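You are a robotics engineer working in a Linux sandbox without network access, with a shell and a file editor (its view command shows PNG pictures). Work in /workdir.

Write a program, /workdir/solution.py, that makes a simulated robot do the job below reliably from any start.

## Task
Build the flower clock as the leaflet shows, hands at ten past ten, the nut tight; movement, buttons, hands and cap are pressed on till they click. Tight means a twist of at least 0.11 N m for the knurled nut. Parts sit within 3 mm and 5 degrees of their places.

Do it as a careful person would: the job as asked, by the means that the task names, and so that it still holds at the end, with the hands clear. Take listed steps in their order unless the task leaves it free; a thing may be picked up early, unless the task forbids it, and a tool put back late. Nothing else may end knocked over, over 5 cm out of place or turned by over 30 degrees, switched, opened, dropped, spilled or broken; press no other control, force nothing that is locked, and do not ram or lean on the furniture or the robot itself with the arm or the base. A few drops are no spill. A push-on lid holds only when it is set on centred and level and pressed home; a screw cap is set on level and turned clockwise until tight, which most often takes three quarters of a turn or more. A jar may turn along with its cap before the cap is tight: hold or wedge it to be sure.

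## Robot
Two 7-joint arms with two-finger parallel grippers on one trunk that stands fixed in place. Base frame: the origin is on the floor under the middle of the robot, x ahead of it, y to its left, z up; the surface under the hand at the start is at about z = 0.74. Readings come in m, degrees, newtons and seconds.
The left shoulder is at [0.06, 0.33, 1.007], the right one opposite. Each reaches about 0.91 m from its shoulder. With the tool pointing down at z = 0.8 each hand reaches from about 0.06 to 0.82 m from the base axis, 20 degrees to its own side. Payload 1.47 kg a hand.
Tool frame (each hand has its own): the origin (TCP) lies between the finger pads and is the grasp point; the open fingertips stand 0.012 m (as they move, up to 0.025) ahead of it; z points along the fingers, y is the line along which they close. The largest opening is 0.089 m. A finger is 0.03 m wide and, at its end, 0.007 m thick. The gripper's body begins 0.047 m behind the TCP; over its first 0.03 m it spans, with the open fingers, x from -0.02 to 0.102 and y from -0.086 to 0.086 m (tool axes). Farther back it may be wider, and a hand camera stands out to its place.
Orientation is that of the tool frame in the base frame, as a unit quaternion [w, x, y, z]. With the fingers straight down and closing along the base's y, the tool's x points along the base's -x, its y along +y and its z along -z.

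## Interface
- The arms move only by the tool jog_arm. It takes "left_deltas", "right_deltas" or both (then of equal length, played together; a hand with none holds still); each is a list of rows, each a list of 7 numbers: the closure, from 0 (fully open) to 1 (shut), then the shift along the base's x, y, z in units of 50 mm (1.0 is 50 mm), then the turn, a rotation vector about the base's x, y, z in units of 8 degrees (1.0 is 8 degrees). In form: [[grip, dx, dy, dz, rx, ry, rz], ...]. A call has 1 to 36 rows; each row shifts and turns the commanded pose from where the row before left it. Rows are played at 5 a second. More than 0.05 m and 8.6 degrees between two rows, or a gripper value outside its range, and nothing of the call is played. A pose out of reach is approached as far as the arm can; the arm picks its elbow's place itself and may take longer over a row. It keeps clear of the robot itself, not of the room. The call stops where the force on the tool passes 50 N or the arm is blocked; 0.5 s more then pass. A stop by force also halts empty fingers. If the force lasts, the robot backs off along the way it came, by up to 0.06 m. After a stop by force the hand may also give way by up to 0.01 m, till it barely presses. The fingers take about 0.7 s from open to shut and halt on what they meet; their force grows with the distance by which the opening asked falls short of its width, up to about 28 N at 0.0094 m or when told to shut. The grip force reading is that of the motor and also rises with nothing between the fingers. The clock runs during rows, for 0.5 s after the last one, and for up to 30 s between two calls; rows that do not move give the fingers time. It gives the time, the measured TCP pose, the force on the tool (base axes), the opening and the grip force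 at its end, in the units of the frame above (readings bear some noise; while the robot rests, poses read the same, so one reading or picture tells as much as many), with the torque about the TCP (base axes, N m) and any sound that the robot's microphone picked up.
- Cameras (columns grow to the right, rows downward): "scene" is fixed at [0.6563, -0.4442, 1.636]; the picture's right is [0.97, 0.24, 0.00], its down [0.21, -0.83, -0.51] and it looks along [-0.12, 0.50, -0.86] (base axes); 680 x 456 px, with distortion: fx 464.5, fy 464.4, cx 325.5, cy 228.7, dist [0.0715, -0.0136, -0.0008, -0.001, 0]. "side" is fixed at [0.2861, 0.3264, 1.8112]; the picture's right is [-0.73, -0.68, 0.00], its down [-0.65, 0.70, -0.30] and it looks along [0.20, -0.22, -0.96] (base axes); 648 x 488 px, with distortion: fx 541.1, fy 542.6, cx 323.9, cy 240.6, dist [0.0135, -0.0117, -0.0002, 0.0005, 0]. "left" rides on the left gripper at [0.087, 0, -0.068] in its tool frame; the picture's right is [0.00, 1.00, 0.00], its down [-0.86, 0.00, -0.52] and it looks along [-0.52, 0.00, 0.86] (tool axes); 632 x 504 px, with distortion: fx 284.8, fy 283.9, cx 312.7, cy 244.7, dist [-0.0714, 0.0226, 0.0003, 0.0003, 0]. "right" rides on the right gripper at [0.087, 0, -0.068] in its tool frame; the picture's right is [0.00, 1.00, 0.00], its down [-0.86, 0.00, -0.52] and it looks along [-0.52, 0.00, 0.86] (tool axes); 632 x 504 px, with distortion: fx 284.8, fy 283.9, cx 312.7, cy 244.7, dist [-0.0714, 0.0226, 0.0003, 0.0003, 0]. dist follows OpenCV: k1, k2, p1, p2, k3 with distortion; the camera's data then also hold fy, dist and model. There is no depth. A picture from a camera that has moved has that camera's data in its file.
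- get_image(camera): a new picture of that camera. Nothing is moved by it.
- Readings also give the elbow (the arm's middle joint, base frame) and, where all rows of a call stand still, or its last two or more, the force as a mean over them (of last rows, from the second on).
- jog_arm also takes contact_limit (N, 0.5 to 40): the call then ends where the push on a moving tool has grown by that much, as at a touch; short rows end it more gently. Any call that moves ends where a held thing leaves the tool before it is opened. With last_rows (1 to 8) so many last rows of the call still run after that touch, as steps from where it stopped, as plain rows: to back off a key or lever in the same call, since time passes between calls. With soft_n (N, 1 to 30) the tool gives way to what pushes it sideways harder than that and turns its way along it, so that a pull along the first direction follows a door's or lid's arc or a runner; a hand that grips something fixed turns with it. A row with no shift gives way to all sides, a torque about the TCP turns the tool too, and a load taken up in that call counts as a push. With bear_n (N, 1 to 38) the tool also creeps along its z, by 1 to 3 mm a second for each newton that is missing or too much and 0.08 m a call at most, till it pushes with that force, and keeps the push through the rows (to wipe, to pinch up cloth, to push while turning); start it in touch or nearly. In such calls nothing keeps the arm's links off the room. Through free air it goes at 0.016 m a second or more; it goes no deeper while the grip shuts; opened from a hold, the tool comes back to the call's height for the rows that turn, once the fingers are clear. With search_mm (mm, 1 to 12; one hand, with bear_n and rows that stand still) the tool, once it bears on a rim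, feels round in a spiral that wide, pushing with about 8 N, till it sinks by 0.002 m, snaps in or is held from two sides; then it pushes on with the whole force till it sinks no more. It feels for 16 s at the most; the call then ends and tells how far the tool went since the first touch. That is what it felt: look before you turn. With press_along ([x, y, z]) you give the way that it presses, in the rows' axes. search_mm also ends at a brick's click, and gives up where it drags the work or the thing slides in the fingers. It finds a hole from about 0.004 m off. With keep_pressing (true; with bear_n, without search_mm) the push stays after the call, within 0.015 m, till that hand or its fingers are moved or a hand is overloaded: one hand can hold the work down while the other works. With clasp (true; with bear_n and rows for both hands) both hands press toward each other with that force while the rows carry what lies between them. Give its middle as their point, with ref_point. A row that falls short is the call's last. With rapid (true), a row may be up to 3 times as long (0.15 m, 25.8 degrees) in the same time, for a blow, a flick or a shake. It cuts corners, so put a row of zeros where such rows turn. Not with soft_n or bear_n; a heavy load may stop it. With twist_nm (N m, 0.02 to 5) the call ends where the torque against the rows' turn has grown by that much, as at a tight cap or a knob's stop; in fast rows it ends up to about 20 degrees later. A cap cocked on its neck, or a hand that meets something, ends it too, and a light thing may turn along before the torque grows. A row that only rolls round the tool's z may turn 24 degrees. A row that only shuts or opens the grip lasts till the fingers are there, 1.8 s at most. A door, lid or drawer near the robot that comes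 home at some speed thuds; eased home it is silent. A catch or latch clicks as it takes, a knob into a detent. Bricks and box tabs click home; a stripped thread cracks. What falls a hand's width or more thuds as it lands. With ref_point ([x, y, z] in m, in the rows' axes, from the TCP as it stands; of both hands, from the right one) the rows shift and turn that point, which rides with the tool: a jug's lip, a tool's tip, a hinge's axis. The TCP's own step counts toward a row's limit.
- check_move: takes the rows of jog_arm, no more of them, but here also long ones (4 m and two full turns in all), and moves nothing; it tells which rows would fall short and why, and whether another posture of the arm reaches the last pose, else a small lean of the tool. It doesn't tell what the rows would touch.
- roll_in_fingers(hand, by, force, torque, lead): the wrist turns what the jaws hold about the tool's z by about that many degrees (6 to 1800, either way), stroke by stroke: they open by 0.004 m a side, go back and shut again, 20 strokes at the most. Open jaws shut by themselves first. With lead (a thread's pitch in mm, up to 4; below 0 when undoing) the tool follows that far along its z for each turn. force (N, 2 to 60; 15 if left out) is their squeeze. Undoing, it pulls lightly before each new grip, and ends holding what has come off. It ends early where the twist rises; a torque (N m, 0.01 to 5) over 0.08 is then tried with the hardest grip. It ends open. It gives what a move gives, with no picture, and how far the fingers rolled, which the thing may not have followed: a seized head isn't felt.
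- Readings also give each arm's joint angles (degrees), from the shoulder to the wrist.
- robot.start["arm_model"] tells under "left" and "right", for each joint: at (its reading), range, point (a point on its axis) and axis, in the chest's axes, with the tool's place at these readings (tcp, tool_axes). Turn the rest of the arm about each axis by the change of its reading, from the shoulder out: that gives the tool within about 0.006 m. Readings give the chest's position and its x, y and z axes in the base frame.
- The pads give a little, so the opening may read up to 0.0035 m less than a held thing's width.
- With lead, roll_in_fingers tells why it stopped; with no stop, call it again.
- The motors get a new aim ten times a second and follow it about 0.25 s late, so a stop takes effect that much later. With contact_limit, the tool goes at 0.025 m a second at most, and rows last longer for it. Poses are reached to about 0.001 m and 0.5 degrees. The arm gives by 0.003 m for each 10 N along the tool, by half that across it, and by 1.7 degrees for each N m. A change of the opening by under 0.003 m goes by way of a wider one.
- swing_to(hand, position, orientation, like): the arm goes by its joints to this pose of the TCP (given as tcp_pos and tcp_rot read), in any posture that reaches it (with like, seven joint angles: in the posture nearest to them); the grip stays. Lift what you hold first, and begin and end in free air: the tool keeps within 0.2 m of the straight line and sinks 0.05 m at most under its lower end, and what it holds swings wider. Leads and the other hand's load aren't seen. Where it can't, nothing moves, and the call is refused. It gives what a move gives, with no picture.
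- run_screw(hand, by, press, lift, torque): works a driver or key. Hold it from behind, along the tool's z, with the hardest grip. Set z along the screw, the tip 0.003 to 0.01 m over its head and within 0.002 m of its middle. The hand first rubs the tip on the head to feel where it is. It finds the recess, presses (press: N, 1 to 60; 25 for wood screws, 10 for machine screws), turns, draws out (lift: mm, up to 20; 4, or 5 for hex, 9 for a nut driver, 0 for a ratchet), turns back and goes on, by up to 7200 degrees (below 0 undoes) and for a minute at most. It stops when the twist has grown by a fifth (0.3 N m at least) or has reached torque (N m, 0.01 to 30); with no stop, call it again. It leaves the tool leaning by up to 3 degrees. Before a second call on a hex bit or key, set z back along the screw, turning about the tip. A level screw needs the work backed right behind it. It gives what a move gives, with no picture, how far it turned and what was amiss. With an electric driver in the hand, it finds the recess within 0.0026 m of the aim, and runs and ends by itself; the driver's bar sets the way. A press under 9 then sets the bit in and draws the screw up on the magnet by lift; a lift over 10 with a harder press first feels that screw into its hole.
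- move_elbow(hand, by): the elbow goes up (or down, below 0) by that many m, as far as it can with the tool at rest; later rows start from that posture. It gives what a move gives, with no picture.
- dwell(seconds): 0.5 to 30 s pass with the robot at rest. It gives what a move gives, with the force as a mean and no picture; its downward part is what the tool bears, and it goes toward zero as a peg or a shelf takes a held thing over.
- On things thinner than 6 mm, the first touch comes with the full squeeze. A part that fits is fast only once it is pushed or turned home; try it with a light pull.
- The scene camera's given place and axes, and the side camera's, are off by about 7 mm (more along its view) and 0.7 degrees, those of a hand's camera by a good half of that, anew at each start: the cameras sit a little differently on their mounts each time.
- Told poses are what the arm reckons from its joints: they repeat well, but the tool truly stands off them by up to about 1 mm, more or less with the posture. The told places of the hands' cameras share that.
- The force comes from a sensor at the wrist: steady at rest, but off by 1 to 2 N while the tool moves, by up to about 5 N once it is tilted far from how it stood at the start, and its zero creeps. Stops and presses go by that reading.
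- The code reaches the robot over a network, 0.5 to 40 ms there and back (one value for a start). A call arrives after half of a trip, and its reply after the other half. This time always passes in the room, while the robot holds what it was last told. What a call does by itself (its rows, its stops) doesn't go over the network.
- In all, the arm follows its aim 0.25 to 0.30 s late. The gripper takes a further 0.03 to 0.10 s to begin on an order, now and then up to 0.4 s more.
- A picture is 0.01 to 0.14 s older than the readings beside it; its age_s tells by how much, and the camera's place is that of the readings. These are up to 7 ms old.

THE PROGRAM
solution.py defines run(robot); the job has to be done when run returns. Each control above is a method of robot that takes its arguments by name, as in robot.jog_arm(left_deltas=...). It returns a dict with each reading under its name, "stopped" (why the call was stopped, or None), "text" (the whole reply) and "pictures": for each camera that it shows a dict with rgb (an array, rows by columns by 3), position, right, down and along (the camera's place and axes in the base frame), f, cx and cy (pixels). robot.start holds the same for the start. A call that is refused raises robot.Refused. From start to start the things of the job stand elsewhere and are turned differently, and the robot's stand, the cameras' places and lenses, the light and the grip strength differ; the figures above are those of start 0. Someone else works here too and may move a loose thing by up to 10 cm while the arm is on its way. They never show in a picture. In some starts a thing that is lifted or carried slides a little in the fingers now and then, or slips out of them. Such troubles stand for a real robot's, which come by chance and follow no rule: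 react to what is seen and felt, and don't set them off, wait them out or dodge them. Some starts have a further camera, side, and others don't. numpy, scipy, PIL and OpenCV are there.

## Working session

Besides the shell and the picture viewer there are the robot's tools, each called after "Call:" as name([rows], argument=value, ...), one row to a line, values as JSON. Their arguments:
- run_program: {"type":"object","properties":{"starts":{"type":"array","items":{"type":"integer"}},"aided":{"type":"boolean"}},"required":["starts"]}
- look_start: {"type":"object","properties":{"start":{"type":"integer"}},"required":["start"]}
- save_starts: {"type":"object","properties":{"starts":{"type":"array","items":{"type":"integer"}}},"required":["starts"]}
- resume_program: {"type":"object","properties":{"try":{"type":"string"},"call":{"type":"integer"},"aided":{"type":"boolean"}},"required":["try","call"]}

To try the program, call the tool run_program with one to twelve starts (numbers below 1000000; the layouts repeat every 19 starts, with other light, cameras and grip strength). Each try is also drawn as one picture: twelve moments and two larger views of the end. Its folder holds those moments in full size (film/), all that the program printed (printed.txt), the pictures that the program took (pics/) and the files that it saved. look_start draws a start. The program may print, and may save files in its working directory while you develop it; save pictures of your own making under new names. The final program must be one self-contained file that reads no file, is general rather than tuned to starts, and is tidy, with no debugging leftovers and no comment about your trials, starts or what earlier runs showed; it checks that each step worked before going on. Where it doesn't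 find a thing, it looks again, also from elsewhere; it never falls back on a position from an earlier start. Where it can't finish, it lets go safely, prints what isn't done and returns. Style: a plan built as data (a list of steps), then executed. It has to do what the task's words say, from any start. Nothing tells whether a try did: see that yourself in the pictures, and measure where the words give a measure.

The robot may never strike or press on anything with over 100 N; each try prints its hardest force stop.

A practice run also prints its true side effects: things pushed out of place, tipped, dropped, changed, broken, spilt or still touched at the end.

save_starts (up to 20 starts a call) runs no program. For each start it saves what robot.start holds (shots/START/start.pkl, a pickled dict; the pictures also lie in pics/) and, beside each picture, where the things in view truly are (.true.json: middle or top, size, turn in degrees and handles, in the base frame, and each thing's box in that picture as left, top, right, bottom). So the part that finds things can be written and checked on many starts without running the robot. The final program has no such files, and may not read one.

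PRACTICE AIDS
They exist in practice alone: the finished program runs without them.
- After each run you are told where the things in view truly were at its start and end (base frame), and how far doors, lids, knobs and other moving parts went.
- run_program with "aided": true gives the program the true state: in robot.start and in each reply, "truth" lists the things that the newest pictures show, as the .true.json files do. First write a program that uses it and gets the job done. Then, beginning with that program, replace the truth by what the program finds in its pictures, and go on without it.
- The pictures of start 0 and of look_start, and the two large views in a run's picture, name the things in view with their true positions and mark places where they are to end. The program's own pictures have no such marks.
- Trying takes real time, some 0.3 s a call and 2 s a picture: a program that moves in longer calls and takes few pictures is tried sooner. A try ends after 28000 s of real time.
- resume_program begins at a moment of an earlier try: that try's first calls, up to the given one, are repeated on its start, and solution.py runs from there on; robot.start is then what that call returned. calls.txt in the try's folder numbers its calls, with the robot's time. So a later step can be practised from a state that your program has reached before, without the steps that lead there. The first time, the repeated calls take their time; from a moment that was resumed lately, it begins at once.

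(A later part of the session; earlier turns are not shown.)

```bash
cd /workdir && cat solution.py | sed -n 1,520p
```

```text
"""Builds the flower clock: movement, washers, dial, nut, twelve buttons, two hands and the cap.

Every part is found with the hand cameras by fitting its known shape to the edges in the pictures.
The job is a list of steps (make_plan); each step is carried out, checked and, if need be, repeated.
Lengths are in metres, angles in degrees, forces in newtons.
"""
import copy
import itertools
import re
from dataclasses import dataclass, replace
from functools import cached_property

import cv2
import numpy as np
from scipy.spatial.transform import Rotation

MM = 0.001
UP = np.array([0.0, 0.0, 1.0])


# ---------------------------------------------------------------- geometry

def unit(v):
    v = np.asarray(v, float)
    return v / max(np.linalg.norm(v), 1e-12)


def wrap(angle):
    return (angle + 180.0) % 360.0 - 180.0


def heading(angle):
    return np.array([np.cos(np.radians(angle)), np.sin(np.radians(angle)), 0.0])


def azimuth(v):
    return float(np.degrees(np.arctan2(v[1], v[0])))


def flat(v):
    return float(np.hypot(v[0], v[1]))


def turn(rotation_vector):
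    return cv2.Rodrigues(np.radians(np.asarray(rotation_vector, float)))[0]


def turn_of(matrix):
    return Rotation.from_matrix(matrix).as_rotvec(degrees=True)


class Pose:
    """A rigid frame: origin p, axes in the columns of R."""

    def __init__(self, p=(0, 0, 0), R=None):
        self.p = np.array(p, float)
        self.R = np.eye(3) if R is None else np.array(R, float)

    @classmethod
    def level(cls, p, yaw=0.0):
        return cls(p, turn(UP * yaw))

    def __call__(self, points):
        return np.asarray(points, float) @ self.R.T + self.p

    def __mul__(self, other):
        return Pose(self(other.p), self.R @ other.R)

    def inverse(self):
        return Pose(-self.R.T @ self.p, self.R.T)

    def shifted(self, by):
        return Pose(self.p + by, self.R)

    def nudged(self, step):
        """Shifted by step[:3] and turned about its origin by step[3:], both in the outer axes."""
        return Pose(self.p + step[:3], turn(step[3:]) @ self.R)

    def levelled(self):
        """Set upright by the shortest turn."""
        return Pose(self.p, turn(unit(np.cross(self.R[:, 2], UP)) * self.tilt) @ self.R)

    @property
    def yaw(self):
        return azimuth(self.R[:, 0])

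    @property
    def tilt(self):
        return float(np.degrees(np.arccos(np.clip(self.R[2, 2], -1, 1))))


def circle(radius, z=0.0, centre=(0, 0), count=72):
    a = np.linspace(0, 2 * np.pi, count, endpoint=False)
    return np.c_[centre[0] + radius * np.cos(a), centre[1] + radius * np.sin(a), np.full(count, z)]


def lathe(profile, centre=(0, 0), count=72):
    """Points of a round body; profile lists (radius, height) in mm."""
    return np.vstack([circle(r * MM, z * MM, centre, count) for r, z in profile])


def box(xs, ys, zs):
    """Corners of a box whose bounds are given in mm."""
    return np.array([(x, y, z) for x in xs for y in ys for z in zs]) * MM


# ---------------------------------------------------------------- pictures

MAT_RGB = np.array([85.0, 115.0, 99.0])
COLOURS = {  # ranges of hue, saturation and value, in a picture scaled so that the mat has MAT_RGB
    "mat": (138, 168, 0.16, 0.5, 0.1, 9), "dark": (0, 360, 0, 0.16, 0, 0.44),
    "red": (-10, 11, 0.4, 1, 0.25, 9), "wood": (22, 34, 0.3, 0.65, 0.2, 9),
    "brass": (35, 52, 0.42, 1, 0.15, 9), "yellow": (39, 66, 0.28, 1, 0.2, 9),
    "purple": (252, 295, 0.13, 1, 0.15, 9), "pink": (322, 358, 0.12, 0.4, 0.35, 9),
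    "blue": (192, 230, 0.15, 1, 0.2, 9), "brown": (6, 23, 0.14, 0.45, 0.15, 0.65),
    "green": (100, 136, 0.16, 0.6, 0.15, 0.7), "cream": (20, 80, 0.055, 0.25, 0.45, 9),
    "glare": (0, 360, 0, 0.4, 0.9, 9), "white": (0, 360, 0, 0.17, 0.55, 9),
    "pansy": (-70, 33, 0.18, 0.55, 0.2, 9), "slate": (195, 320, 0.04, 0.25, 0.25, 9),
    "rose": (300, 348, 0.2, 1, 0.2, 9), "umber": (-40, 70, 0, 0.38, 0, 0.33),
    "chestnut": (10, 26, 0.3, 0.62, 0.05, 0.34), "grey": (0, 360, 0, 0.17, 0, 9),
}


class View:
    """One picture with the pose of its camera, and a mask of what is hidden in it."""

    def __init__(self, picture, correction=Pose()):
        self.rgb = np.ascontiguousarray(picture["rgb"])
        u, _, vt = np.linalg.svd(np.array([picture["right"], picture["down"], picture["along"]]).T)
        self.told = Pose(picture["position"], u @ vt)
        self.camera = self.told * correction
        self.focal = np.array([picture["f"], picture.get("fy", picture["f"])])
        self.centre = np.array([picture["cx"], picture["cy"]])
        self.distortion = np.array(picture.get("dist", np.zeros(5)), float)
        self.smooth = cv2.GaussianBlur(self.rgb.astype(np.float32), (0, 0), 0.7)
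        self.hidden = np.zeros(self.rgb.shape[:2], np.uint8)
        self.colour_masks = {}

    @cached_property
    def hsv(self):
        hue, saturation, value = cv2.split(cv2.cvtColor(self.smooth[::4, ::4] / 255, cv2.COLOR_RGB2HSV))
        mat = self.smooth[::4, ::4][(abs(hue - 147) < 33) & (saturation > 0.17) & (value > 0.15)]
        gain = MAT_RGB / np.median(mat, axis=0) if len(mat) > 150 else 1.0
        return cv2.cvtColor((self.smooth * gain / 255).astype(np.float32), cv2.COLOR_RGB2HSV)

    @cached_property
    def gradient(self):
        shade = np.log(self.smooth + 25)
        return np.dstack([cv2.Sobel(shade, cv2.CV_32F, dx, 1 - dx) / 8 for dx in (1, 0)])

    def coloured(self, names):
        """A mask of the pixels that have one of the colours, given as words."""
        if names not in self.colour_masks:
            mask = ((self.smooth.min(2) > 235) & ("glare" in names)).astype(np.uint8)
            for name in names.split():
                low, high = np.array(COLOURS[name][::2], float), np.array(COLOURS[name][1::2], float)
                mask |= cv2.inRange(self.hsv, low, high) | cv2.inRange(self.hsv, low + (360, 0, 0), high + (360, 0, 0))
            self.colour_masks[names] = mask & 1
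        return self.colour_masks[names]

    def scale(self, point):
        """Pixels per metre at a point."""
        return self.focal[0] / max((point - self.camera.p) @ self.camera.R[:, 2], 0.02)

    def project(self, points):
        """Pixels of points; those behind the camera or far to its side land outside the picture."""
        q = (np.asarray(points, float) - self.camera.p) @ self.camera.R
        depth = np.maximum(q[..., 2], 1e-3)
        x, y = q[..., 0] / depth, q[..., 1] / depth
        k1, k2, p1, p2, k3 = self.distortion
        r = np.minimum(x * x + y * y, 3.0)
        bent = [x * k + 2 * p1 * x * y + p2 * (r + 2 * x * x), y * k + p1 * (r + 2 * y * y) + 2 * p2 * x * y]
        return np.clip(np.stack(bent, -1), -20, 20) * self.focal + self.centre

    def on_plane(self, pixel, point, normal=UP):
        """Where a pixel's ray meets the plane through a point."""
        plain = (np.array(pixel, float).reshape(1, 1, 2) - self.centre) / self.focal
        ray = self.camera.R @ np.append(cv2.undistortPoints(plain, np.eye(3), self.distortion), 1.0)
        return self.camera.p + ray * ((point - self.camera.p) @ normal) / (ray @ normal)

    def shows(self, pixels, hidden=None):
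        """Which of the pixels lie inside the picture and are not hidden."""
        hidden = self.hidden if hidden is None else hidden
        column, row = np.moveaxis(np.round(pixels).astype(int), -1, 0)
        inside = (column > 3) & (row > 3) & (column < hidden.shape[1] - 4) & (row < hidden.shape[0] - 4)
        return inside & (hidden[row * inside, column * inside] == 0)

    def cover(self, mask, solid, margin):
        """Marks in mask what a convex solid hides, widened by margin pixels."""
        hull = cv2.convexHull(np.round(self.project(solid) * 8).astype(np.int32))
        cv2.fillConvexPoly(mask, hull, 1, shift=3)
        cv2.polylines(mask, [hull], True, 1, 2 * margin + 1, shift=3)

    def mask(self, solids, margin=0):
        mask = np.zeros_like(self.hidden)
        for solid in solids:
            self.cover(mask, solid, margin)
        return mask

    def outline(self, solids, behind=()):
        """Points on the outlines of convex solids (listed from front to back) that are not hidden
        behind other solids, their pixels, and the outward normals there."""
        hidden = self.hidden | self.mask(behind, 2)
        found = [(np.zeros((0, 3)), np.zeros((0, 2)), np.zeros((0, 2)))]
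        for solid in solids:
            q = (solid - self.camera.p) @ self.camera.R
            if q[:, 2].min() < 0.02:
                continue
            plain = (q[:, :2] / q[:, 2:] * self.focal).astype(np.float32)
            a = cv2.convexHull(plain, returnPoints=False).ravel()
            b = np.roll(a, -1)
            lengths = np.maximum(np.linalg.norm(plain[b] - plain[a], axis=1), 1e-6)
            ends = np.cumsum(lengths)
            count = int(np.clip(ends[-1] / 2, 8, 300))
            along = (np.arange(count) + 0.5) * ends[-1] / count
            k = np.minimum(np.searchsorted(ends, along), len(a) - 1)
            side = solid[b[k]] - solid[a[k]]
            points = solid[b[k]] - side * ((ends[k] - along) / lengths[k])[:, None]
            pixels = self.project(points)
            tangents = self.project(points + 0.01 * side) - pixels
            normals = tangents[:, ::-1] * [1, -1] / np.maximum(np.linalg.norm(tangents, axis=1), 1e-9)[:, None]
            seen = self.shows(pixels, hidden)
            found.append((points[seen], pixels[seen], normals[seen]))
            self.cover(hidden, solid, 1)
        return [np.vstack(column) for column in zip(*found)]

    def edges(self, pixels, normals, reach):
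        """Along each normal: the distance to the likeliest edge, its contrast, and whether it gets brighter."""
        t = np.arange(-reach - 1.5, reach + 1.6, 0.5)
        profile = sample(self.smooth, pixels[:, None] + normals[:, None] * t[:, None], cv2.INTER_CUBIC)
        change = profile[:, 2:] - profile[:, :-2]
        slope, t = np.linalg.norm(change, axis=2), t[1:-1]
        peak = (slope[:, 1:-1] >= slope[:, :-2]) & (slope[:, 1:-1] >= slope[:, 2:])
        merit = peak * np.sqrt(slope[:, 1:-1]) * np.exp(-(t[1:-1] / reach) ** 2)
        i, k = np.arange(len(pixels)), merit.argmax(1) + 1
        before, top, after = slope[i, k - 1], slope[i, k], slope[i, k + 1]
        distance = t[k] + np.clip(0.25 * (before - after) / np.minimum(before - 2 * top + after, -1e-6), -0.5, 0.5)
        return distance, top * (merit.max(1) > 0), np.sign(change[i, k].sum(1))

    def best_shift(self, pixels, normals, radius):
        """The shift of an outline, up to radius pixels, that lays most of it on edges; and how much (0 to 1)."""
        every = slice(None, None, 1 + len(pixels) // 160)
        pixels, normals = pixels[every], normals[every].astype(np.float32)
        steps = np.arange(-radius, radius + 1)
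        shifts = np.stack(np.meshgrid(steps, steps), -1).reshape(-1, 2)
        moved = np.clip(np.round(pixels).astype(int) + shifts[:, None], 0, np.array(self.hidden.shape[::-1]) - 1)
        g = self.gradient[moved[..., 1], moved[..., 0]]
        across = np.linalg.norm(g[..., :3] * normals[:, :1] + g[..., 3:] * normals[:, 1:], axis=2)
        along = np.linalg.norm(g[..., :3] * normals[:, 1:] - g[..., 3:] * normals[:, :1], axis=2)
        excess = np.maximum(across - 1.5 * along, 0)
        score = (excess / (excess + 0.06)).mean(1)
        best = np.argmax(score * (1 - 0.1 * (shifts ** 2).sum(1) / max(radius, 1) ** 2))
        return shifts[best], float(score[best])


def sample(image, pixels, how=cv2.INTER_LINEAR):
    pixels = np.asarray(pixels, np.float32)
    return cv2.remap(image, pixels[..., 0], pixels[..., 1], how, borderMode=cv2.BORDER_REPLICATE)


class Fit:
    """The pose at which a shape's outlines lie on the edges of the views, near a guess.

    spread gives the guess's doubt: three lengths and three angles along the given axes.
    support is the share of the visible outline that found an edge, count its number of points.
    """

    def __init__(self, views, shape, guess, spread, axes=np.eye(3), behind=(), reaches=(4, 3, 2, 2, 1.5)):
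        scale = np.zeros((7, 7))
        scale[:3, :3], scale[3:6, 3:6], scale[6, 6] = axes * spread[:3], axes * spread[3:], 0.3
        state = np.zeros(7)
        self.pose, self.support, self.count, self.bloom = guess, 0.0, 0, 0.0
        for reach in reaches:
            rows, misses, weights = self.measure(views, [self.pose(solid) for solid in shape], behind, reach)
            if len(misses) < 8:
                self.support = 0.0
                return
            slope = rows @ scale
            misses = misses + slope[:, :6] @ state[:6]
            for _ in range(5):
                w = weights / (1 + ((misses - slope @ state) / (0.25 * reach)) ** 2) / 0.6 ** 2
                normal = slope.T @ (slope * w[:, None]) + np.eye(7)
                state = np.linalg.solve(normal, slope.T @ (w * misses))
            self.pose = guess.nudged((scale @ state)[:6])
            self.support = float(np.mean((np.abs(misses - slope @ state) < 0.8) & (weights > 0.2)))
            self.count, self.bloom = len(misses), state[6] * scale[6, 6]

    def measure(self, views, solids, behind, reach):
        """For each outline point: how a shift, a turn and the bloom of bright areas move it across
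        the outline, how far the edge lies from it, and how much that edge counts."""
        rows, misses, weights = [np.zeros((0, 7))], [np.zeros(0)], [np.zeros(0)]
        for view in views:
            points, pixels, normals = view.outline(solids, behind)
            if len(points) == 0:
                continue
            distance, contrast, brighter = view.edges(pixels, normals, reach)
            shift = np.stack([((view.project(points + 1e-5 * e) - pixels) * normals).sum(1) / 1e-5
                              for e in np.eye(3)], 1)
            rows.append(np.c_[shift, np.radians(np.cross(points - self.pose.p, shift)), -brighter])
            misses.append(distance)
            weights.append(np.clip((contrast - 2) / 12, 0, 1))
        return np.vstack(rows), np.concatenate(misses), np.concatenate(weights)


def roughly(view, shape, guesses, radius, behind=(), normal=UP):
    """Of the guesses, each shifted across normal by up to radius pixels, the one that lies best on edges."""
    best, best_score = guesses[0], 0.0
    for guess in guesses:
        points, pixels, normals = view.outline([guess(solid) for solid in shape], behind)
        if len(points) < 8:
            continue
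        shift, score = view.best_shift(pixels, normals, radius)
        if score > best_score:
            middle = points.mean(0)
            moved = view.on_plane(view.project(middle) + shift, middle, normal)
            best, best_score = guess.shifted(moved - middle), score
    return best, best_score


# ---------------------------------------------------------------- the board and the parts

# The work board; its origin is the middle of the mat, x points to the rail.
BOARD_THICKNESS = 9 * MM
MAT = box((-160, 160), (-420, 420), (0,))
RAIL = box((151, 159), (-420, 420), (0, 22))
DIAL_STAND = Pose((0, 0.3, 30.5 * MM))
WASHER_STANDS = (Pose((-0.12, 0.145, 8 * MM)), Pose((-0.06, 0.145, 8 * MM)))
FIXTURES = [RAIL, lathe([(52, 0), (52, 17)], DIAL_STAND.p),
            *(stand(box((-16, 16), (-5, 5), (-8, 0))) for stand in WASHER_STANDS),
            *(box((40, 135), (y - 4, y + 4), (0, 8)) for y in (-275, -310))]
WORK_AREA = np.array([(-0.29, -0.58), (0.40, 0.50)])
# The leaflet is a tent card; its origin is the middle of its front edge.
LEAFLET = np.array([(x, y, z) for x, z in [(0, 0), (165, 270), (330, 0)] for y in (-215, 215)]) * MM


@dataclass(eq=False)
class Grip:
    """A way to hold a part."""
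    width: float
    sites: list                 # (point between the pads, the tool's yaw), in the part's frame
    bite: float                 # how far the fingertips should reach past that point ...
    least_bite: float           # ... and how far they must
    clearance: float            # between the fingertips and what lies under them
    floor: float = None         # a height on the part that they must also clear
    leans: tuple = (0,)
    offsets: tuple = (0,)       # of that point along the tool's x, in mm
    gentle: bool = False
    by_faces: bool = False      # of a round part that lies on its side
    by_corners: bool = False    # of the pads, with the tool leaning and touching the ground
    play: float = 6 * MM        # between each open finger and the part


@dataclass(eq=False)
class Kind:
    """What a part looks like and how it is held. Its origin is the middle of its underside;
    the dial's lies in its face."""
    name: str
    shape: list                 # convex solids and printed patches whose outlines show, from front to back
    body: list                  # convex solids that fill it
    paint: list                 # (points on its top, the colours they have)
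    mark: str                   # the colour by which it is first spotted ...
    mark_size: float            # ... the length of that spot ...
    mark_at: tuple              # ... and its place on the part
    radius: float
    height: float
    grip: Grip = None           # for fitting it
    carry: Grip = None          # for bringing it to a better place
    edgewise: tuple = ()        # for when it lies on an edge
    flatwise: tuple = ()        # for when it lies too flat for the fingertips
    round: bool = False
    rear: list = None           # its shape as it shows from behind, if that differs
    tilts: tuple = ()           # at which it may come to rest after a fall
    swivel: int = 0             # how far it may turn unawares, when it is held by a round hub
    stands: tuple = ()          # the places on the board where alone it may be put down

    @property
    def small(self):
        return self.radius < 20 * MM

    @cached_property
    def main(self):
        """Points on its largest solid."""
        solid = max(self.body, key=lambda solid: np.ptp(solid, axis=0).max())
        return solid[::1 + len(solid) // 24]

    @property
    def tumbles(self):
        return 90 in self.tilts

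    @property
    def steepest(self):
        """The greatest tilt at which it can be let go without ending upside down."""
        return 175.5 - np.degrees(np.arctan2(self.radius, self.height / 2)) if self.tumbles else 20

    @cached_property
    def attitudes(self):
        """The turns in which it may lie after a fall."""
        return [turn(UP * direction) @ turn((0, tilt, 0)) @ turn(UP * yaw) for tilt in self.tilts
                for direction in range(0, 360, 360 if tilt == 0 else 24 if self.round else 60 if tilt < 90 else 12)
                for yaw in range(0, 1 if self.round else 360, 90 if tilt >= 90 else 10)]

    def shape_in(self, views, pose):
        from_behind = any(pose.inverse()(view.camera.p)[2] < self.height / 2 for view in views)
        return self.rear if self.rear and from_behind else self.shape

    def swivelled(self, pose):
        return [pose * Pose.level((0, 0, 0), yaw) for yaw in range(-self.swivel, self.swivel + 1, 3)]


def on_dial(hour, radius, z=0.0):
    """A point at an hour mark, in the dial's frame (x toward twelve, z up from the face)."""
    return heading(-30.0 * hour) * radius + UP * z


def ring(radius, z, x=0.0):
    return circle(radius * MM, z * MM, (x * MM, 0), 16)


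def all_round(z):
    return [(UP * z, yaw) for yaw in range(0, 360, 15)]


def lengthwise(z):
    return [(UP * z, 180), (UP * z, 0)]


LEANS, OFFSETS = (0, 12, 24, 36, 48, -12, -22), (0, 5, -5, 9, -9)
BRASSY = "brass yellow glare"


def round_part(name, profile, hole, paint, mark, tips):
    """A turned part, gripped with the fingertips tips mm above its underside."""
    radius, height = max(r for r, _ in profile) * MM, profile[-1][1] * MM
    body, thick = [lathe(profile, count=36)], height > 5 * MM
    grip = Grip(2 * radius, all_round(height / 2), height / 2 - tips * MM, -1 * MM, 2.5 * MM, 0.0, LEANS[:3], OFFSETS)
    if not thick:
        grip = replace(grip, least_bite=2.2 * MM, clearance=1.5 * MM, floor=None, leans=(0,), gentle=True)
    carry = replace(grip, clearance=0.8 * MM, floor=None, leans=LEANS)
    pinch = replace(grip, bite=1.5 * MM, least_bite=1 * MM, clearance=-0.75 * MM, leans=(45,), offsets=(-15,),
                    by_corners=True, play=3 * MM)
    kind = Kind(name, ([lathe([(hole, height / MM)], count=24)] if hole else []) + body, body,
                [(ring(r, height / MM), colours) for r, colours in paint], mark, 2 * radius, (0, 0, 0.8 * height),
                radius, height, grip, carry, [replace(carry, width=height, by_faces=True)],
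                round=True, tilts=(0, 25, 47, 69, 90, 115))
    return kind if thick else replace(kind, flatwise=[pinch], tilts=(12, 25), stands=WASHER_STANDS)


def button(colour, flower_radius, flower):
    kind = round_part(colour + " button", [(11.9, 0), (11.9, 9.2), (11.6, 9.9), (10.9, 10.2)], 0,
                      [(10.4, colour + " glare"), (flower_radius, flower)], colour, 3)
    kind.shape.insert(0, lathe([(11.6, 9.9)], count=36))
    return kind


def clock_hand(name, colour, hole, blade):
    length, hub = blade[-1][0], lathe([(7.05, 0), (7.05, 4.8)], count=32)
    outline = np.array([(x, side * y, 2.5) for x, y in blade for side in (1, -1)]) * MM
    paint = [(box(np.linspace(0.3, 0.7, 6) * length, (-2, 2), (2.5,)), colour), (ring(4.8, 4.8), colour + " dark")]
    grip = Grip(14.1 * MM, lengthwise(2.4 * MM), 4 * MM, 0.0, 0.8 * MM, 0.0, offsets=OFFSETS[:3])
    return Kind(name, [lathe([(hole, 4.8)], count=16), hub[32:], outline, hub], [hub, outline], paint, colour,
                length * MM, (0.38 * length * MM, 0, 3 * MM), 7.05 * MM, 4.8 * MM, grip, replace(grip, leans=LEANS),
                tilts=(8, 20), swivel=15)


PEG_CIRCLE = 72 * MM
PEGS = [lathe([(3, 0), (3, 2.8), (2.1, 3.7)], on_dial(hour, PEG_CIRCLE), 16) for hour in range(12)]
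DIAL_PRINT = [np.array([(56, 0, 0), (38, 8, 0), (38, -8, 0)]) * MM] + [
    Pose.level((0, 0, 0), 30 * hour)(box((47, 55), (-0.8, 0.8), (0,))) for hour in range(1, 12)]
DIAL_DISC = lathe([(95, 0), (95, -6.6)], count=144)
BY_TWO_PEGS = Grip(78 * MM, [(on_dial(hour, 62.35 * MM, 2 * MM), -30 * hour) for hour in range(12)],
                   4 * MM, 0.0, 0.0, 0.0, offsets=(8,), play=3.5 * MM)
DIAL = Kind("dial", PEGS + DIAL_PRINT + [lathe([(4.15, 0)], count=24), DIAL_DISC],
            PEGS + [DIAL_DISC, lathe([(10, -13.5), (10, -6.6)], count=12)],
            [(ring(89, 0), "cream white glare"), (ring(2.5, 0, 44), "red")], "red", 18 * MM, (44 * MM, 0, 0),
            95 * MM, 0.0, BY_TWO_PEGS, replace(BY_TWO_PEGS), tilts=(0, 7), stands=(DIAL_STAND,))

FRAME = box((-33.85, 33.85), (-33.85, 33.85), (13.4,))
CASE_RIM = [lathe([(70.1, 25)], count=16), lathe([(78, 0), (78, 25)], count=144)]
HANGER = [lathe([(6, 1.8)], (110.2 * MM, 0), 24), lathe([(10.95, 1.8)], (110.2 * MM, 0), 36),
          box((78, 99), (-6.7, 6.7), (1.8,))]
CASE = Kind("case", [box((28.65, 33.85), (-9, 9), (13.4,)), box((-28.65, 28.65), (-28.65, 28.65), (13.4,)), FRAME,
                     box((66, 76.5), (-12.9, 12.9), (25,))] + CASE_RIM + HANGER,
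            [lathe([(78, 8)], count=24), FRAME] + HANGER + [
                Pose.level((0, 0, 0), yaw)(box((69, 78), (-15, 15), (0, 25))) for yaw in np.arange(0, 360, 22.5)],
            [(ring(74, 25), "wood"), (ring(8.5, 1.8, 110.2), BRASSY)], "wood", 156 * MM, (0, 0, 15 * MM),
            78 * MM, 25 * MM)

SHAFT = [lathe([(r, low), (r, high)], count=16)
         for r, low, high in [(1, 45.5, 49.8), (1.6, 40, 45.5), (2.3, 30, 40), (4, 14.1, 29.3)]]
HOUSING = [box((28, 40), (-8, 8), (0, 12)), box((-28, 28), (-28, 28), (0, 14.1))]
MOVEMENT = Kind("movement", SHAFT + [HOUSING[1][1::2]] + HOUSING, SHAFT + HOUSING,
                [(ring(20, 9), "grey umber slate"), (ring(2.5, 9, 36.5), "red")], "red", 18 * MM, (34 * MM, 0, 9 * MM),
                28 * MM, 14.1 * MM, Grip(56 * MM, lengthwise(11.5 * MM), 3.5 * MM, 2 * MM, 2 * MM, offsets=OFFSETS[:3]),
                Grip(8 * MM, all_round(23 * MM), 5 * MM, 0.0, 2 * MM, 16.2 * MM, LEANS, OFFSETS),
                [Grip(width * MM, [((x * MM, 0, 7 * MM), yaw)], 12 * MM, 5 * MM, 2 * MM, None, LEANS)
                 for width, x, yaw in [(56, 0, 0), (68, 6, 90)]],
                rear=HOUSING[::-1] + SHAFT[::-1], tilts=(10, 25, 90, 128))

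RUBBER_WASHER = round_part("rubber washer", [(13, 0), (13, 1.8)], 4.33, [(8, "dark umber")], "dark umber", -5)
BRASS_WASHER = round_part("brass washer", [(11, 0), (11, 1.6)], 4.33, [(7.5, BRASSY)], "brass yellow", -3)
NUT = round_part("nut", [(12.37, 0), (12.37, 8)], 4.05, [(6.5, BRASSY)], "brass yellow", 2.5)
NUT.grip = replace(NUT.grip, leans=(0,), offsets=(0,))
CAP = round_part("cap", [(6.3, 0), (6.3, 8), (5.85, 9.15), (4.8, 9.6)], 0, [(3, BRASSY)], "brass yellow", 3)
NUT.carry, CAP.carry = (replace(kind.carry, least_bite=0.5 * MM) for kind in (NUT, CAP))
BUTTONS = [button("purple", 1.6, "cream yellow brass wood"), button("yellow", 5, "pansy"),
           button("pink", 2.5, "slate"), button("blue", 4.5, "rose")]
HOUR_HAND = clock_hand("hour hand", "brown chestnut", 2.49, [(7, 2.95), (16, 6.95), (25.9, 5.6), (40.1, 0)])
MINUTE_HAND = clock_hand("minute hand", "green", 1.86, [(7, 2.6), (22.9, 5.46), (36.7, 4.36), (56.2, 0)])


# ---------------------------------------------------------------- the gripper

OPEN = 88.8 * MM
CAMERA_MOUNT = Pose((0.0864, 0, -0.068), turn((0, -31.12, 0)) @ turn((0, 0, 90)))


def tip_reach(width):
    """How far the fingertips stand ahead of the TCP; they swing forward as they close."""
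    return 55 * MM * np.cos(np.arcsin((35.465 * MM - (OPEN - width) / 2) / (55 * MM))) - 30.04 * MM
```

```bash
cd /workdir && head -30 fake.py; timeout 200 python fake.py 3 2>&1 | tail -8; head -3 solution.py; wc -l solution.py; tail -5 solution.py
```

```text
"""crude offline stand-in for the robot, to exercise the program's logic: python fake.py start [slip=p] [shove=p] [until=n]"""
import sys,os,glob,json,pickle,subprocess
A=dict(x.split('=') for x in sys.argv[2:]); S=int(sys.argv[1]); out=f'/tmp/fake{S}'; subprocess.run(f'rm -rf {out}; mkdir -p {out}; python /workdir/build.py out={out}/s.py until={A.get("until",99)} >/dev/null',shell=True); os.chdir(out)
exec(compile(open('s.py').read(),out+'/s.py','exec'))
rng=np.random.default_rng(S+int(A.get('seed',0)))
def truth(s):
    T={}
    for f in glob.glob(f'/workdir/shots/{s}/pics/*.true.json'):
        for t in json.load(open(f))['things']: T[(t['name'],tuple(t['centre']))]=t
    return list(T.values())
def rgb(n):
    c=COLOURS[n.split()[0]]; h=(c[0]+c[1])/2%360; s=(c[2]+min(c[3],.8))/2; v=(c[4]+min(c[5],1.1))/2
    return cv2.cvtColor(np.float32([[[h,s,v]]]),cv2.COLOR_HSV2RGB)[0,0]*255
class Refused(Exception): pass
class Fake:
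    Refused=Refused
    def __init__(s):
        st=pickle.load(open(f'/workdir/shots/{S}/start.pkl','rb')); s.cam=st['pictures']; s.t=0
        T=truth(S); d=np.array([t for t in T if 'dial' in t['name']][0]['centre']); c=np.r_[d[:2]-[.01,.3],.749]
        s.board=Pose(c+[.01,0,0]); s.leaflet=Pose(s.board((.21,0,-.009))); s.case=Thing(CASE,Pose(c)); K={k.name:k for k in _ALLK}
        s.things=[s.case,Thing(DIAL,Pose.level(s.board(DIAL_STAND.p),35)),Thing(HOUR_HAND,Pose.level(c+[.07,-.275,.008],-90)),Thing(MINUTE_HAND,Pose.level(c+[.121,-.275,.008],-90))]
        for t in T:
            n=t['name'].replace('flower ','').replace('clock ','').replace('knurled ','')
            if n not in K or n in('dial','case','hour hand','minute hand'): continue
            k=K[n]; p=np.array(t['centre'])
            if k is MOVEMENT: s.things.append(Thing(k,Pose.level((*(p-heading(t['yaw']+90)*.006)[:2],t['foot_top_z'][0]),t['yaw']+90))); continue
            R=turn(UP*t['yaw'])@turn((0,t.get('tilt',0),0))
            if 20<t.get('tilt',0)<60:
                q=s.board.inverse()(p); o=azimuth((np.sign(q[0]),0) if abs(q[0])-.16>abs(q[1])-.42 else (0,np.sign(q[1]))); R=turn(UP*o)@turn((0,t['tilt'],0))
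            if t.get('tilt',0)==0: p[2]=t['foot_top_z'][0]+k.height/2
added blue button
added cap
true board [0.65 0.07 0.75]
purple button at 4: the fingers did not close on the part
purple button at 8: the purple button could not be taken
The clock is built.
sim 777s real 83s cpu 84s calls 532 pics 126 0:38 1:42 2:20 3:36 4:123 5:24 6:25 7:31 8:25 9:72 10:40 11:24 12:24 13:71 14:27 15:27 16:17 17:30 18:28 19:15
fast 16 thread -0.08
"""Builds the flower clock: movement, washers, dial, nut, twelve buttons, two hands and the cap.

Every part is found with the hand cameras by fitting its known shape to the edges in the pictures.
2091 solution.py
    except builder.mishaps as trouble:
        print(trouble)
    builder.withdraw()
    undone = [step.name for step in plan] + ["a part that came off"] * (builder.left.popped or builder.right.popped)
    print("Not done: " + ", ".join(undone) if undone else "The clock is built.")
```

```bash
cd /workdir && sed -n 520,980p solution.py
```

```text
    return 55 * MM * np.cos(np.arcsin((35.465 * MM - (OPEN - width) / 2) / (55 * MM))) - 30.04 * MM


def pointing_down(yaw, lean=0.0):
    """Tool axes with the camera looking toward yaw; a positive lean raises the camera's side."""
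    return turn(UP * yaw) @ turn((0, 180 + lean, 0))


def slab(half_width, ys, zs, corner):
    """A plate across y with rounded corners; sizes in mm."""
    arc = [(corner * (np.cos(a) - 1), corner * (np.sin(a) - 1)) for a in np.radians([0, 22.5, 45, 67.5, 90])]
    return np.array([(side * (half_width + x), y, end) for side in (1, -1) for y in ys
                     for x, z in arc for end in (zs[0] - z, zs[1] + z)]) * MM


FINGER = [slab(14.85, (0.05, 1.7), (-40.7, -1.35), 3.5), slab(16.87, (1.7, 6.07), (-41.7, -1.67), 3.7),
          box((-9.1, 9.1), (6.07, 12.8), (-46, -13.4))]


def both_sides(solids, width):
    return [(solid + (0.3 * MM, width / 2, tip_reach(width))) * (1, side, 1) for side in (1, -1) for solid in solids]


def linkage(width):
    """Solids, in the tool's frame, that enclose what the hand's camera sees behind the fingers."""
    knuckle = box((-16, 17), (4, 19), (-41, -52)) + (0, width / 2, tip_reach(width))
    link = np.vstack([knuckle, box((-16, 17), (9, 66), (-58, -62))])
    return [link, link * (1, -1, 1), box((-20, 20), (-70, 70), (-45, -60))]


class HandView(View):
    """A picture from a hand's camera, with the tool's pose and with the fingers masked."""

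    def __init__(self, picture, width, correction=None):
        super().__init__(picture, correction or Pose())
        self.picture, self.width = picture, width
        self.tool = self.told * CAMERA_MOUNT.inverse()
        gripper = both_sides(FINGER, width) + linkage(width)
        self.hidden = self.mask([self.tool(solid) for solid in gripper], 2 if correction else 16)

    def unmasked(self):
        """For a held part, which lies in front of the fingers."""
        view = copy.copy(self)
        view.hidden = np.zeros_like(self.hidden)
        return view


def camera_correction(view, level):
    """Where a hand's camera truly sits, relative to its told place, or None if the fingers are unclear.

    The seen pose of a level thing gives the camera's tilt; the open fingers give the rest.
    """
    view.camera = Pose(view.camera.p, turn(np.degrees(np.cross(level.R[:, 2], UP))) @ view.camera.R)
    fingers, along = both_sides(FINGER, view.width), view.camera.R[:, 2]
    view.hidden = view.mask([view.tool(solid) for solid in linkage(view.width)], 12)
    guesses = [view.tool.shifted(along * depth * MM) for depth in range(-14, 15, 2)]
    seen = roughly(view, fingers, guesses, 24, normal=along)[0]
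    for rim in (9, 5, 5):
        inside = cv2.erode(view.mask([seen(solid) for solid in fingers]), np.ones((rim, rim), np.uint8))
        view.hidden = inside | view.mask([seen(solid) for solid in linkage(view.width)], 2)
        fit = Fit([view], fingers, Pose(seen.p, view.tool.R), [3 * MM] * 3 + [0.01, 0.01, 0.5])
        seen = fit.pose
    return view.told.inverse() * view.tool * seen.inverse() * view.camera if fit.support > 0.7 else None


# ---------------------------------------------------------------- the table and what lies on it

CELL = 2 * MM
MAP_X, MAP_Y = np.arange(0.15, 1.2, CELL), np.arange(-0.75, 0.85, CELL)
GRID = np.dstack([*np.meshgrid(MAP_X, MAP_Y, indexing="ij"), np.zeros((len(MAP_X), len(MAP_Y)))])
NOMINAL_MAT_HEIGHT = 0.749
# Over the mat: the table, the mat, the blocks, the case's frame, the stand, the case's rim, the dial on either.
RESTING_LEVELS = np.array([-9, 0, 8, 13.4, 17, 24, 30.2, 33]) * MM
FOUND = 0.45                # the least score of a match
TURNED_OVER = turn((180, 0, 0))


def cells(points):
    """Rows and columns of the map's cells under points."""
    index = np.round((np.asarray(points)[..., :2] - (MAP_X[0], MAP_Y[0])) / CELL).astype(int)
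    return np.clip(index[..., 0], 0, len(MAP_X) - 1), np.clip(index[..., 1], 0, len(MAP_Y) - 1)


def stamp(heights, solids):
    """The height map raised to the tops of the solids."""
    heights = heights.copy()
    for solid in solids:
        row, column = cells(solid)
        patch = heights[row.min():row.max() + 1, column.min():column.max() + 1]
        corners = np.c_[column - column.min(), row - row.min()].astype(np.int32)
        np.maximum(patch, cv2.fillConvexPoly(np.zeros_like(patch), cv2.convexHull(corners), solid[:, 2].max()), patch)
    return heights


def from_above(view, image, z, hidden=None):
    """An image of the view laid onto the map at height z; NaN where the view shows nothing."""
    pixels = view.project(GRID + UP * z)
    return np.where(view.shows(pixels, hidden), sample(image.astype(np.float32), pixels), np.nan)


def disc(size):
    return cv2.getStructuringElement(cv2.MORPH_ELLIPSE, (size, size))


@dataclass(eq=False)
class Thing:
    """A part as it was last seen. score tells how well it matched, scale from how near it was seen."""
    kind: Kind
    pose: Pose
    score: float = 1.0
    scale: float = 0.0

    @property
    def middle(self):
        return self.pose(UP * self.kind.height / 2)

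    @property
    def mark(self):
        return self.pose(self.kind.mark_at)

    @property
    def body(self):
        return [self.pose(solid) for solid in self.kind.body]

    @property
    def upright(self):
        return self.pose.tilt < 15

    @property
    def doubtful(self):
        """Shadows and wood can pass for a plain part, though not for a flowered button."""
        return self.score < 0.7 and self.kind not in BUTTONS

    def turned_over(self):
        return replace(self, pose=self.pose * Pose(UP * self.kind.height, TURNED_OVER))

    def facing(self, view):
        return self if self.pose.R[:, 2] @ (view.camera.p - self.middle) > 0 else self.turned_over()

    def overlaps(self, other):
        reach = 0.8 * min(self.kind.radius + other.kind.radius, 25 * MM)
        same_mark = self.kind is other.kind and flat(self.mark - other.mark) < 15 * MM
        return same_mark or np.linalg.norm(self.middle - other.middle) < reach


def best_of(things):
    return max(things, key=lambda thing: thing.score)


def paint_share(view, paint, pose, hidden=None):
    """How much of its paint a part shows at a pose: the least share among its patches."""
    shares = []
    for points, colours in paint:
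        pixels = view.project(pose(points))
        column, row = np.round(pixels[view.shows(pixels, hidden)]).astype(int).T
        shares.append(view.coloured(colours)[row, column].mean() if len(row) > 2 else 0.2)
    return min(shares)


def shows_hole(view, thing):
    """Whether the middle of a part's top is dark: then this is its underside."""
    middle, face = (sample(view.smooth, view.project(thing.pose(ring(r, thing.kind.height / MM)))[None]).mean((0, 2))
                    for r in (0.6, 3))
    return middle.min() < 0.6 * np.percentile(face, 20)


def judge(view, kind, fit, behind=()):
    """The thing that a fit stands for, scored by its edges and its colours."""
    thing = Thing(kind, fit.pose, scale=view.scale(fit.pose.p))
    hidden = view.hidden | view.mask(behind)
    share = paint_share(view, kind.paint, thing.pose, hidden)
    facing = fit.pose.R[:, 2] @ unit(view.camera.p - thing.middle) > 0.4
    if kind in BUTTONS and share < 0.35:
        inside = (view.mask(thing.body) & ~hidden) > 0
        share = max(share, min(0.45, view.coloured(kind.mark)[inside].sum() / (inside.sum() + 1)))
        underside = [(ring(r, kind.height / MM), kind.mark + " glare") for r in (5.5, 10)]
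        plain = paint_share(view, underside, fit.pose, hidden)
        if facing and plain > 0.8 and paint_share(view, kind.paint[1:], fit.pose, hidden) < 0.1:
            thing, share = thing.turned_over(), 0.55
        elif thing.pose.tilt > 90:
            thing = thing.turned_over()
    if kind is NUT and thing.pose.tilt > 90 or kind is CAP and facing and shows_hole(view, thing):
        thing = thing.turned_over()
    in_view = min(1.0, fit.count / (0.45 * np.pi * kind.radius * thing.scale))
    misfit = max(abs(fit.bloom) - 0.4, 0) if kind.small else 0.0
    thing.score = fit.support * min(1.0, 0.25 + share) * np.sqrt(in_view) / (1 + misfit)
    return thing


def distinctness(view, thing, hidden):
    """How well a part stands out as a whole: inside the picture and, if it is of one colour,
    filled with that colour and not surrounded by it."""
    kind, middle = thing.kind, Pose(thing.middle)
    if view.shows(view.project(np.vstack(thing.body)), np.zeros_like(hidden)).mean() < 0.8:
        return 0.0
    if kind in BUTTONS or not kind.round:
        return 1.0
    outline = view.outline(thing.body)[0] - middle.p
    filled = paint_share(view, [(np.vstack([0.55 * outline, 0.8 * outline]), kind.mark + " glare")], middle, hidden)
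    spilt = paint_share(view, [(np.vstack([1.4 * outline, 1.6 * outline]), kind.mark)], middle, hidden)
    return min(1.0, filled / 0.75) * min(1.0, 1.08 - spilt)


def match_level(view, kind, pixel, level, behind):
    """The best match for a level part whose mark shows at a pixel."""
    mark = view.on_plane(pixel, UP * (level + kind.mark_at[2]))
    if kind is CASE:
        mark = roughly(view, CASE_RIM, [Pose(mark - kind.mark_at)], 24)[0](kind.mark_at)
    yaws = [0] if kind.round else range(0, 360, 4 if kind is CASE else 8)
    guesses = [Pose.level(mark, yaw) * Pose(-np.array(kind.mark_at)) for yaw in yaws]
    if not kind.round:
        shares = [paint_share(view, kind.paint, guess) + 0.2 * paint_share(view, kind.paint[:1], guess)
                  for guess in guesses]
        if max(shares) < 0.3:
            return Thing(kind, guesses[0], 0.0)
        enough = min(sorted(shares)[-5], 0.85 * max(shares))
        guesses = [guess for guess, share in zip(guesses, shares) if share >= max(enough, 0.2)]
    guess = roughly(view, kind.shape, guesses, int(min(7 * MM * view.scale(mark), 24)) + 1, behind)[0]
    spread = [3 * MM, 3 * MM, 1 * MM if kind in (DIAL, CASE) else 0.2 * MM, 0.01, 0.01, 0.01 if kind.round else 5]
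    reaches = (3, 2, 1.5) if kind.small else (8, 6, 4, 3, 2, 1.5)
    return judge(view, kind, Fit([view], kind.shape, guess, spread, behind=behind, reaches=reaches), behind)


def fit_freely(views, kind, pose, behind, reaches=(3, 2, 1.5)):
    """A part fitted in all its freedoms."""
    slack = 3 * MM if kind.small else 10 * MM
    spread = [slack] * 3 + [12, 12, 0.01 if kind.round else 8]
    fit = Fit(views, kind.shape_in(views, pose), pose, spread, pose.R, behind, reaches)
    return judge(views[-1], kind, fit, behind)


def match_fallen(view, kind, pixel, levels, behind):
    """The best match for a part that leans or lies on its side at one of the levels, with its mark at a pixel."""
    anchor = UP * kind.height / 2 if kind.round else np.array(kind.mark_at)
    corners, guesses = np.vstack(kind.body) - anchor, []
    for level, R in itertools.product(levels, kind.attitudes):
        point = view.on_plane(pixel, UP * (level - (corners @ R[2]).min()))
        if not kind.round or R[:, 2] @ (view.camera.p - point) > 0:
            guesses.append(Pose(point - R @ anchor, R))
    if not kind.round:
        guesses = sorted(guesses, key=lambda guess: -filling(view, kind, guess))[:60]
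    radius = int((4 if kind.small else 6) * MM * view.scale(guesses[0].p)) + 1
    shifted = [roughly(view, kind.shape_in([view], guess), [guess], radius, behind) for guess in guesses]
    shifted.sort(key=lambda match: -match[1])
    reaches = (3, 2, 1.5) if kind.small else (10, 7, 5, 4, 3, 2, 1.5)
    thing = best_of(fit_freely([view], kind, pose, behind, reaches) for pose, _ in shifted[:6])
    if kind.round and not 12 < thing.pose.tilt < 168:
        middle = view.on_plane(view.project(thing.middle), UP * (levels[0] + kind.height / 2))
        thing.pose = thing.pose.shifted(middle - thing.middle)
    thing.score *= 0.9 if kind.round or kind is DIAL or thing.pose.tilt > 6 else 0.0
    return thing


def filling(view, kind, pose):
    """How well a part's main colour fills its outline at a pose, and no more than that."""
    main = pose(kind.main)
    hull = main[cv2.convexHull(view.project(main).astype(np.float32), returnPoints=False).ravel()] - main.mean(0)
    rim = np.vstack([hull, (hull + np.roll(hull, 1, 0)) / 2])
    inside, outside = (paint_share(view, [(rim * share, kind.paint[0][1])], Pose(main.mean(0)))
                       for share in (0.85, 1.15))
    return inside - 0.5 * outside


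def match_edges(view, thing):
    """A large thing as its edges alone show it about where it was; its mark may be out of the picture."""
    shape = thing.kind.shape_in([view], thing.pose)
    spread = [3 * MM, 3 * MM] + ([1 * MM, 3, 3, 3] if thing.pose.tilt > 2 else [0.2 * MM, 0.01, 0.01, 3])
    fit = Fit([view], shape, roughly(view, shape, [thing.pose], 12)[0], spread, reaches=(8, 6, 4, 3, 2, 1.5))
    return Thing(thing.kind, fit.pose, fit.support * (fit.count > 100), view.scale(fit.pose.p))


class Scene:
    """The board, the leaflet, the clock as far as it is built, and the loose parts as they were last seen."""

    def __init__(self):
        self.things = []
        self.board = self.leaflet = self.fixed = self.clock = None

    @property
    def mat_height(self):
        return self.board.p[2]

    def locate_board(self, views, height=NOMINAL_MAT_HEIGHT, height_doubt=5 * MM):
        """Finds the board by its green mat, and the leaflet behind it; tells whether the whole mat was seen."""
        green = np.any([from_above(view, view.coloured("mat"), height) > 0.5 for view in views], 0).astype(np.uint8)
        _, labels, stats, _ = cv2.connectedComponentsWithStats(cv2.morphologyEx(green, cv2.MORPH_OPEN, disc(5)))
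        if len(stats) < 2:
            return False
        mat = np.argwhere(labels == 1 + stats[1:, cv2.CC_STAT_AREA].argmax()).astype(np.float32)
        middle, size, angle = cv2.minAreaRect(mat)
        if not np.allclose(sorted(size), np.ptp(MAT, axis=0)[:2] / CELL, rtol=0.15):
            return False
        guess = Pose.level((*(np.array(middle) * CELL + (MAP_X[0], MAP_Y[0])), height),
                           (angle + (90 if size[0] > size[1] else 0) + 90) % 180 - 90)
        self.board = Fit(views, [RAIL[1::2], MAT], guess, [10 * MM, 10 * MM, height_doubt, 0.01, 0.01, 2],
                         reaches=(12, 8, 6, 4, 3, 2)).pose
        self.leaflet = self.locate_leaflet(views)
        x, y, _ = np.moveaxis(self.leaflet.inverse()(GRID), -1, 0)
        depth, half_width, top = LEAFLET[3]
        tent = np.maximum(1 - abs(x / depth - 1), 0) * top * (abs(y) < half_width)
        self.fixed = stamp((self.leaflet.p[2] + tent).astype(np.float32), map(self.board, [MAT] + FIXTURES))
        return True

    def locate_leaflet(self, views):
        """Its front edge is the line behind the rail where the table gives way to something paler."""
        evidence = []
        for view in views:
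            hidden = view.hidden | view.mask([self.board(RAIL), self.board(MAT)], 2)
            shade = from_above(view, np.log(view.smooth.mean(2) + 25), self.mat_height - BOARD_THICKNESS, hidden)
            rise = np.roll(shade, -2, 0) + np.roll(shade, -3, 0) - 2 * np.roll(shade, 2, 0)
            evidence.append(np.clip([rise, 2 * (np.roll(shade, -4, 0) - np.nanmedian(shade))], -0.5, 0.5))
        merit = (np.nansum(evidence, 0) / (np.isfinite(evidence).sum(0) + 0.5)).sum(0)
        middles = self.board(box(np.arange(165, 300, 2), np.arange(-260, 260, 4), (-BOARD_THICKNESS / MM,)))
        poses = [Pose.level((0, 0, 0), self.board.yaw + yaw) for yaw in range(-15, 16)]
        edges = [np.linspace(*pose(LEAFLET[:2]), 108) for pose in poses]
        scores = np.array([merit[cells(middles[:, None] + edge)].sum(1) for edge in edges])
        best_pose, best_middle = np.unravel_index(scores.argmax(), scores.shape)
        return poses[best_pose].shifted(middles[best_middle])

    def solids(self, chosen):
        """The solids of the clock and of those loose things for which chosen holds."""
        things = [thing for thing in self.things if chosen(thing)] + ([self.clock] if self.clock else [])
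        return [solid for thing in things for solid in thing.body]

    def large_solids(self):
        return self.solids(lambda thing: not thing.kind.small)

    def forget(self, thing):
        self.things = [other for other in self.things if other is not thing]

    def known(self, kind):
        return sorted((thing for thing in self.things if thing.kind is kind), key=lambda thing: -thing.score)

    def on_stand(self, thing):
        slack = max(thing.kind.radius / 2, 15 * MM)
        return any(flat(self.board(stand.p) - thing.pose.p) < slack for stand in thing.kind.stands)

    def in_the_way(self, point, level):
        """The solids near a point that stand higher than a level and may hide what lies there."""
        return [solid for solid in self.large_solids() + [self.board(RAIL)]
                if solid[:, 2].max() > level + 5 * MM
                and np.all(abs(point - solid.mean(0))[:2] < np.ptp(solid, axis=0)[:2] / 2 + 50 * MM)]

    def rail_mask(self, view):
        return view.mask([self.board(box((151, 159), (y, y + 70), (0, 22))) for y in range(-420, 420, 70)], 1)

    def spots(self, view, kind, hidden):
        """Of the patches of a part's mark colour that have about the right size: the middle and how full they are."""
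        mask = cv2.morphologyEx(view.coloured(kind.mark) & ~hidden, cv2.MORPH_CLOSE, disc(3))
        if kind in (RUBBER_WASHER, HOUR_HAND, MINUTE_HAND, CASE):
            mask = cv2.morphologyEx(mask, cv2.MORPH_OPEN, disc(3))
        patches = [cv2.connectedComponentsWithStats(mask & ~rail)[2][1:] for rail in (hidden, self.rail_mask(view))]
        for x, y, w, h, area in np.unique(np.vstack(patches), axis=0):
            if area < 14:
                continue
            pixel = (x + (w - 1) / 2, y + (h - 1) / 2)
            point = view.on_plane(pixel, self.board.p + UP * kind.mark_at[2])
            size, on_board = kind.mark_size * view.scale(point), self.board.inverse()(point)[:2]
            if 0.45 < max(w, h) / size < 2.2 and np.all((on_board > WORK_AREA[0]) & (on_board < WORK_AREA[1])):
                yield pixel, point, area / size ** 2

    def levels(self, view, kind, pixel, ground):
        """The heights at which a part whose mark shows at a pixel could rest."""
        if kind in (DIAL, CASE):
            return [self.mat_height + (DIAL_STAND.p[2] if kind is DIAL else 0)]
        reach = max(kind.mark_size / 2, kind.radius) / MM
        footprint = np.vstack([ring(share * reach, 0) for share in (0, 0.5, 1)])
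        levels = []
        for level in self.mat_height + RESTING_LEVELS:
            under = ground[cells(view.on_plane(pixel, UP * (level + kind.mark_at[2])) + footprint)]
            under = under[abs(under - level) < 1.4 * MM]
            if len(under) > 0.1 * len(footprint):
                levels.append(float(under.max()))
        return levels

    def detect(self, view, kinds, near=None, radius=0.0, fallen=BUTTONS):
        """The parts of these kinds that a picture shows, near a point or anywhere."""
        large = self.large_solids() if all(kind.small for kind in kinds) else []
        ground = stamp(self.fixed, large or (self.clock.body if self.clock else []))
        small = [solid for solid in large if 7 * MM < np.ptp(solid, axis=0).max() < 60 * MM]
        hidden = view.hidden | view.mask(small + [self.leaflet(LEAFLET)], 2)
        found, unclear = [], []
        for kind in kinds:
            marks = [thing.mark for thing in self.known(kind) if near is not None and thing.upright]
            expected = [(view.project(mark), mark, 0.0) for mark in marks if view.shows(view.project(mark[None]))[0]]
            for pixel, point, fill in [*self.spots(view, kind, hidden), *expected]:
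                if near is not None and flat(point - near) > radius + kind.radius:
                    continue
                levels = self.levels(view, kind, pixel, ground)
                matches = [match_level(view, kind, pixel, level, self.in_the_way(point, level) if large else [])
                           for level in levels]
                for thing, level in zip(matches, levels):
                    bearing = ground[cells(thing.pose(ring(0.4 * kind.radius / MM, 0)))].max()
                    thing.score *= 1.0 if kind is DIAL or abs(bearing - level) < 0.2 * MM else 0.8
                    thing.score *= 0.85 if kind.stands and not self.on_stand(thing) else 1.0
                found += sorted(matches, key=lambda thing: thing.score)[-1:]
                if kind in fallen and levels and fill > (0.2 if kind.round else 0.05):
                    levels = self.mat_height + np.array([0, 12, 24]) * MM if kind is DIAL else levels
                    unclear.append((kind, pixel, point, levels))
        for kind, pixel, point, levels in unclear:
            spot = view.on_plane(pixel, UP * (levels[0] + kind.height))
            clear = [thing for thing in found if thing.score > 0.75]
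            if all(flat(thing.mark - spot) >= max(12 * MM, kind.radius / 2) for thing in clear):
                behind = self.in_the_way(point, levels[0] + 10 * MM) if large else []
                found.append(match_fallen(view, kind, pixel, levels[:1] if kind.round else levels, behind))
        for thing in found:
            if thing.kind not in (DIAL, CASE) and thing.score > FOUND:
                thing.score *= distinctness(view, thing, view.hidden | self.rail_mask(view))
        best = []
        for thing in sorted(found, key=lambda thing: -thing.score):
            if thing.score > FOUND and not any(thing.overlaps(other) for other in best):
                best.append(thing)
        return best

    def review(self, view, kinds, thing):
        """Renews, from a close picture, a thing and what lies around it of these small kinds;
        returns the thing as it lies now, if it is still there."""
        def still_there():
            here = [other for other in self.known(thing.kind) if flat(other.middle - thing.middle) < 25 * MM]
            return here[0] if here else None

        if not thing.kind.small:
            self.forget(thing)
            self.note(self.detect(view, [thing.kind], thing.pose.p, 0.14, [thing.kind]))
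            if not still_there():
                self.note(match for match in [match_edges(view, thing)] if match.score > 0.62)
        seen = self.detect(view, kinds, thing.pose.p, 0.14, BUTTONS + [thing.kind])
        self.things = [other for other in self.things if other is not thing and (
            other.kind not in kinds or flat(other.middle - thing.middle) > 50 * MM
            or not view.shows(view.project(other.middle[None]))[0])]
        self.note(seen)
        return still_there()

    def note(self, things):
        """Enters what was seen; of two things in one place, the one that was seen better stays."""
        for thing in things:
            rivals = [other for other in self.things if thing.overlaps(other)]
            if all(thing.score ** 3 * thing.scale > other.score ** 3 * other.scale for other in rivals):
                self.things = [other for other in self.things if other not in rivals] + [thing]


def assembly(base, parts):
    """The clock as one kind of thing: its base with the parts, given as (kind, pose on the base), fitted to it."""
    shape = [pose(solid) for kind, pose in parts for solid in kind.shape]
    shape = sorted((solid for solid in shape if solid[:, 2].max() > 0), key=lambda solid: -solid[:, 2].max())
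    body = [pose(solid) for kind, pose in parts for solid in kind.body]
    body = [solid for solid in body if solid[:, 2].max() > 0 or max(map(flat, solid)) > base.radius]
    return replace(base, shape=shape + base.shape, body=base.body + body)


# ---------------------------------------------------------------- the arms

ROW_SHIFT, ROW_TURN = 50 * MM, 8.0
WRIST_BEHIND_TCP, WRIST_OFFSET = 0.247, 0.076
GIVE = 0.55 * MM            # how far the tool yields upward for each newton
OUTWARD_DRIFT = 0.22        # pressed down, it would slide away from the shoulder by this share of the way
UPPER_ARM, FOREARM = 0.294, 0.348
LONGEST_REACH = UPPER_ARM + FOREARM
SWINGING_HEIGHT = 0.91      # of the TCP
```

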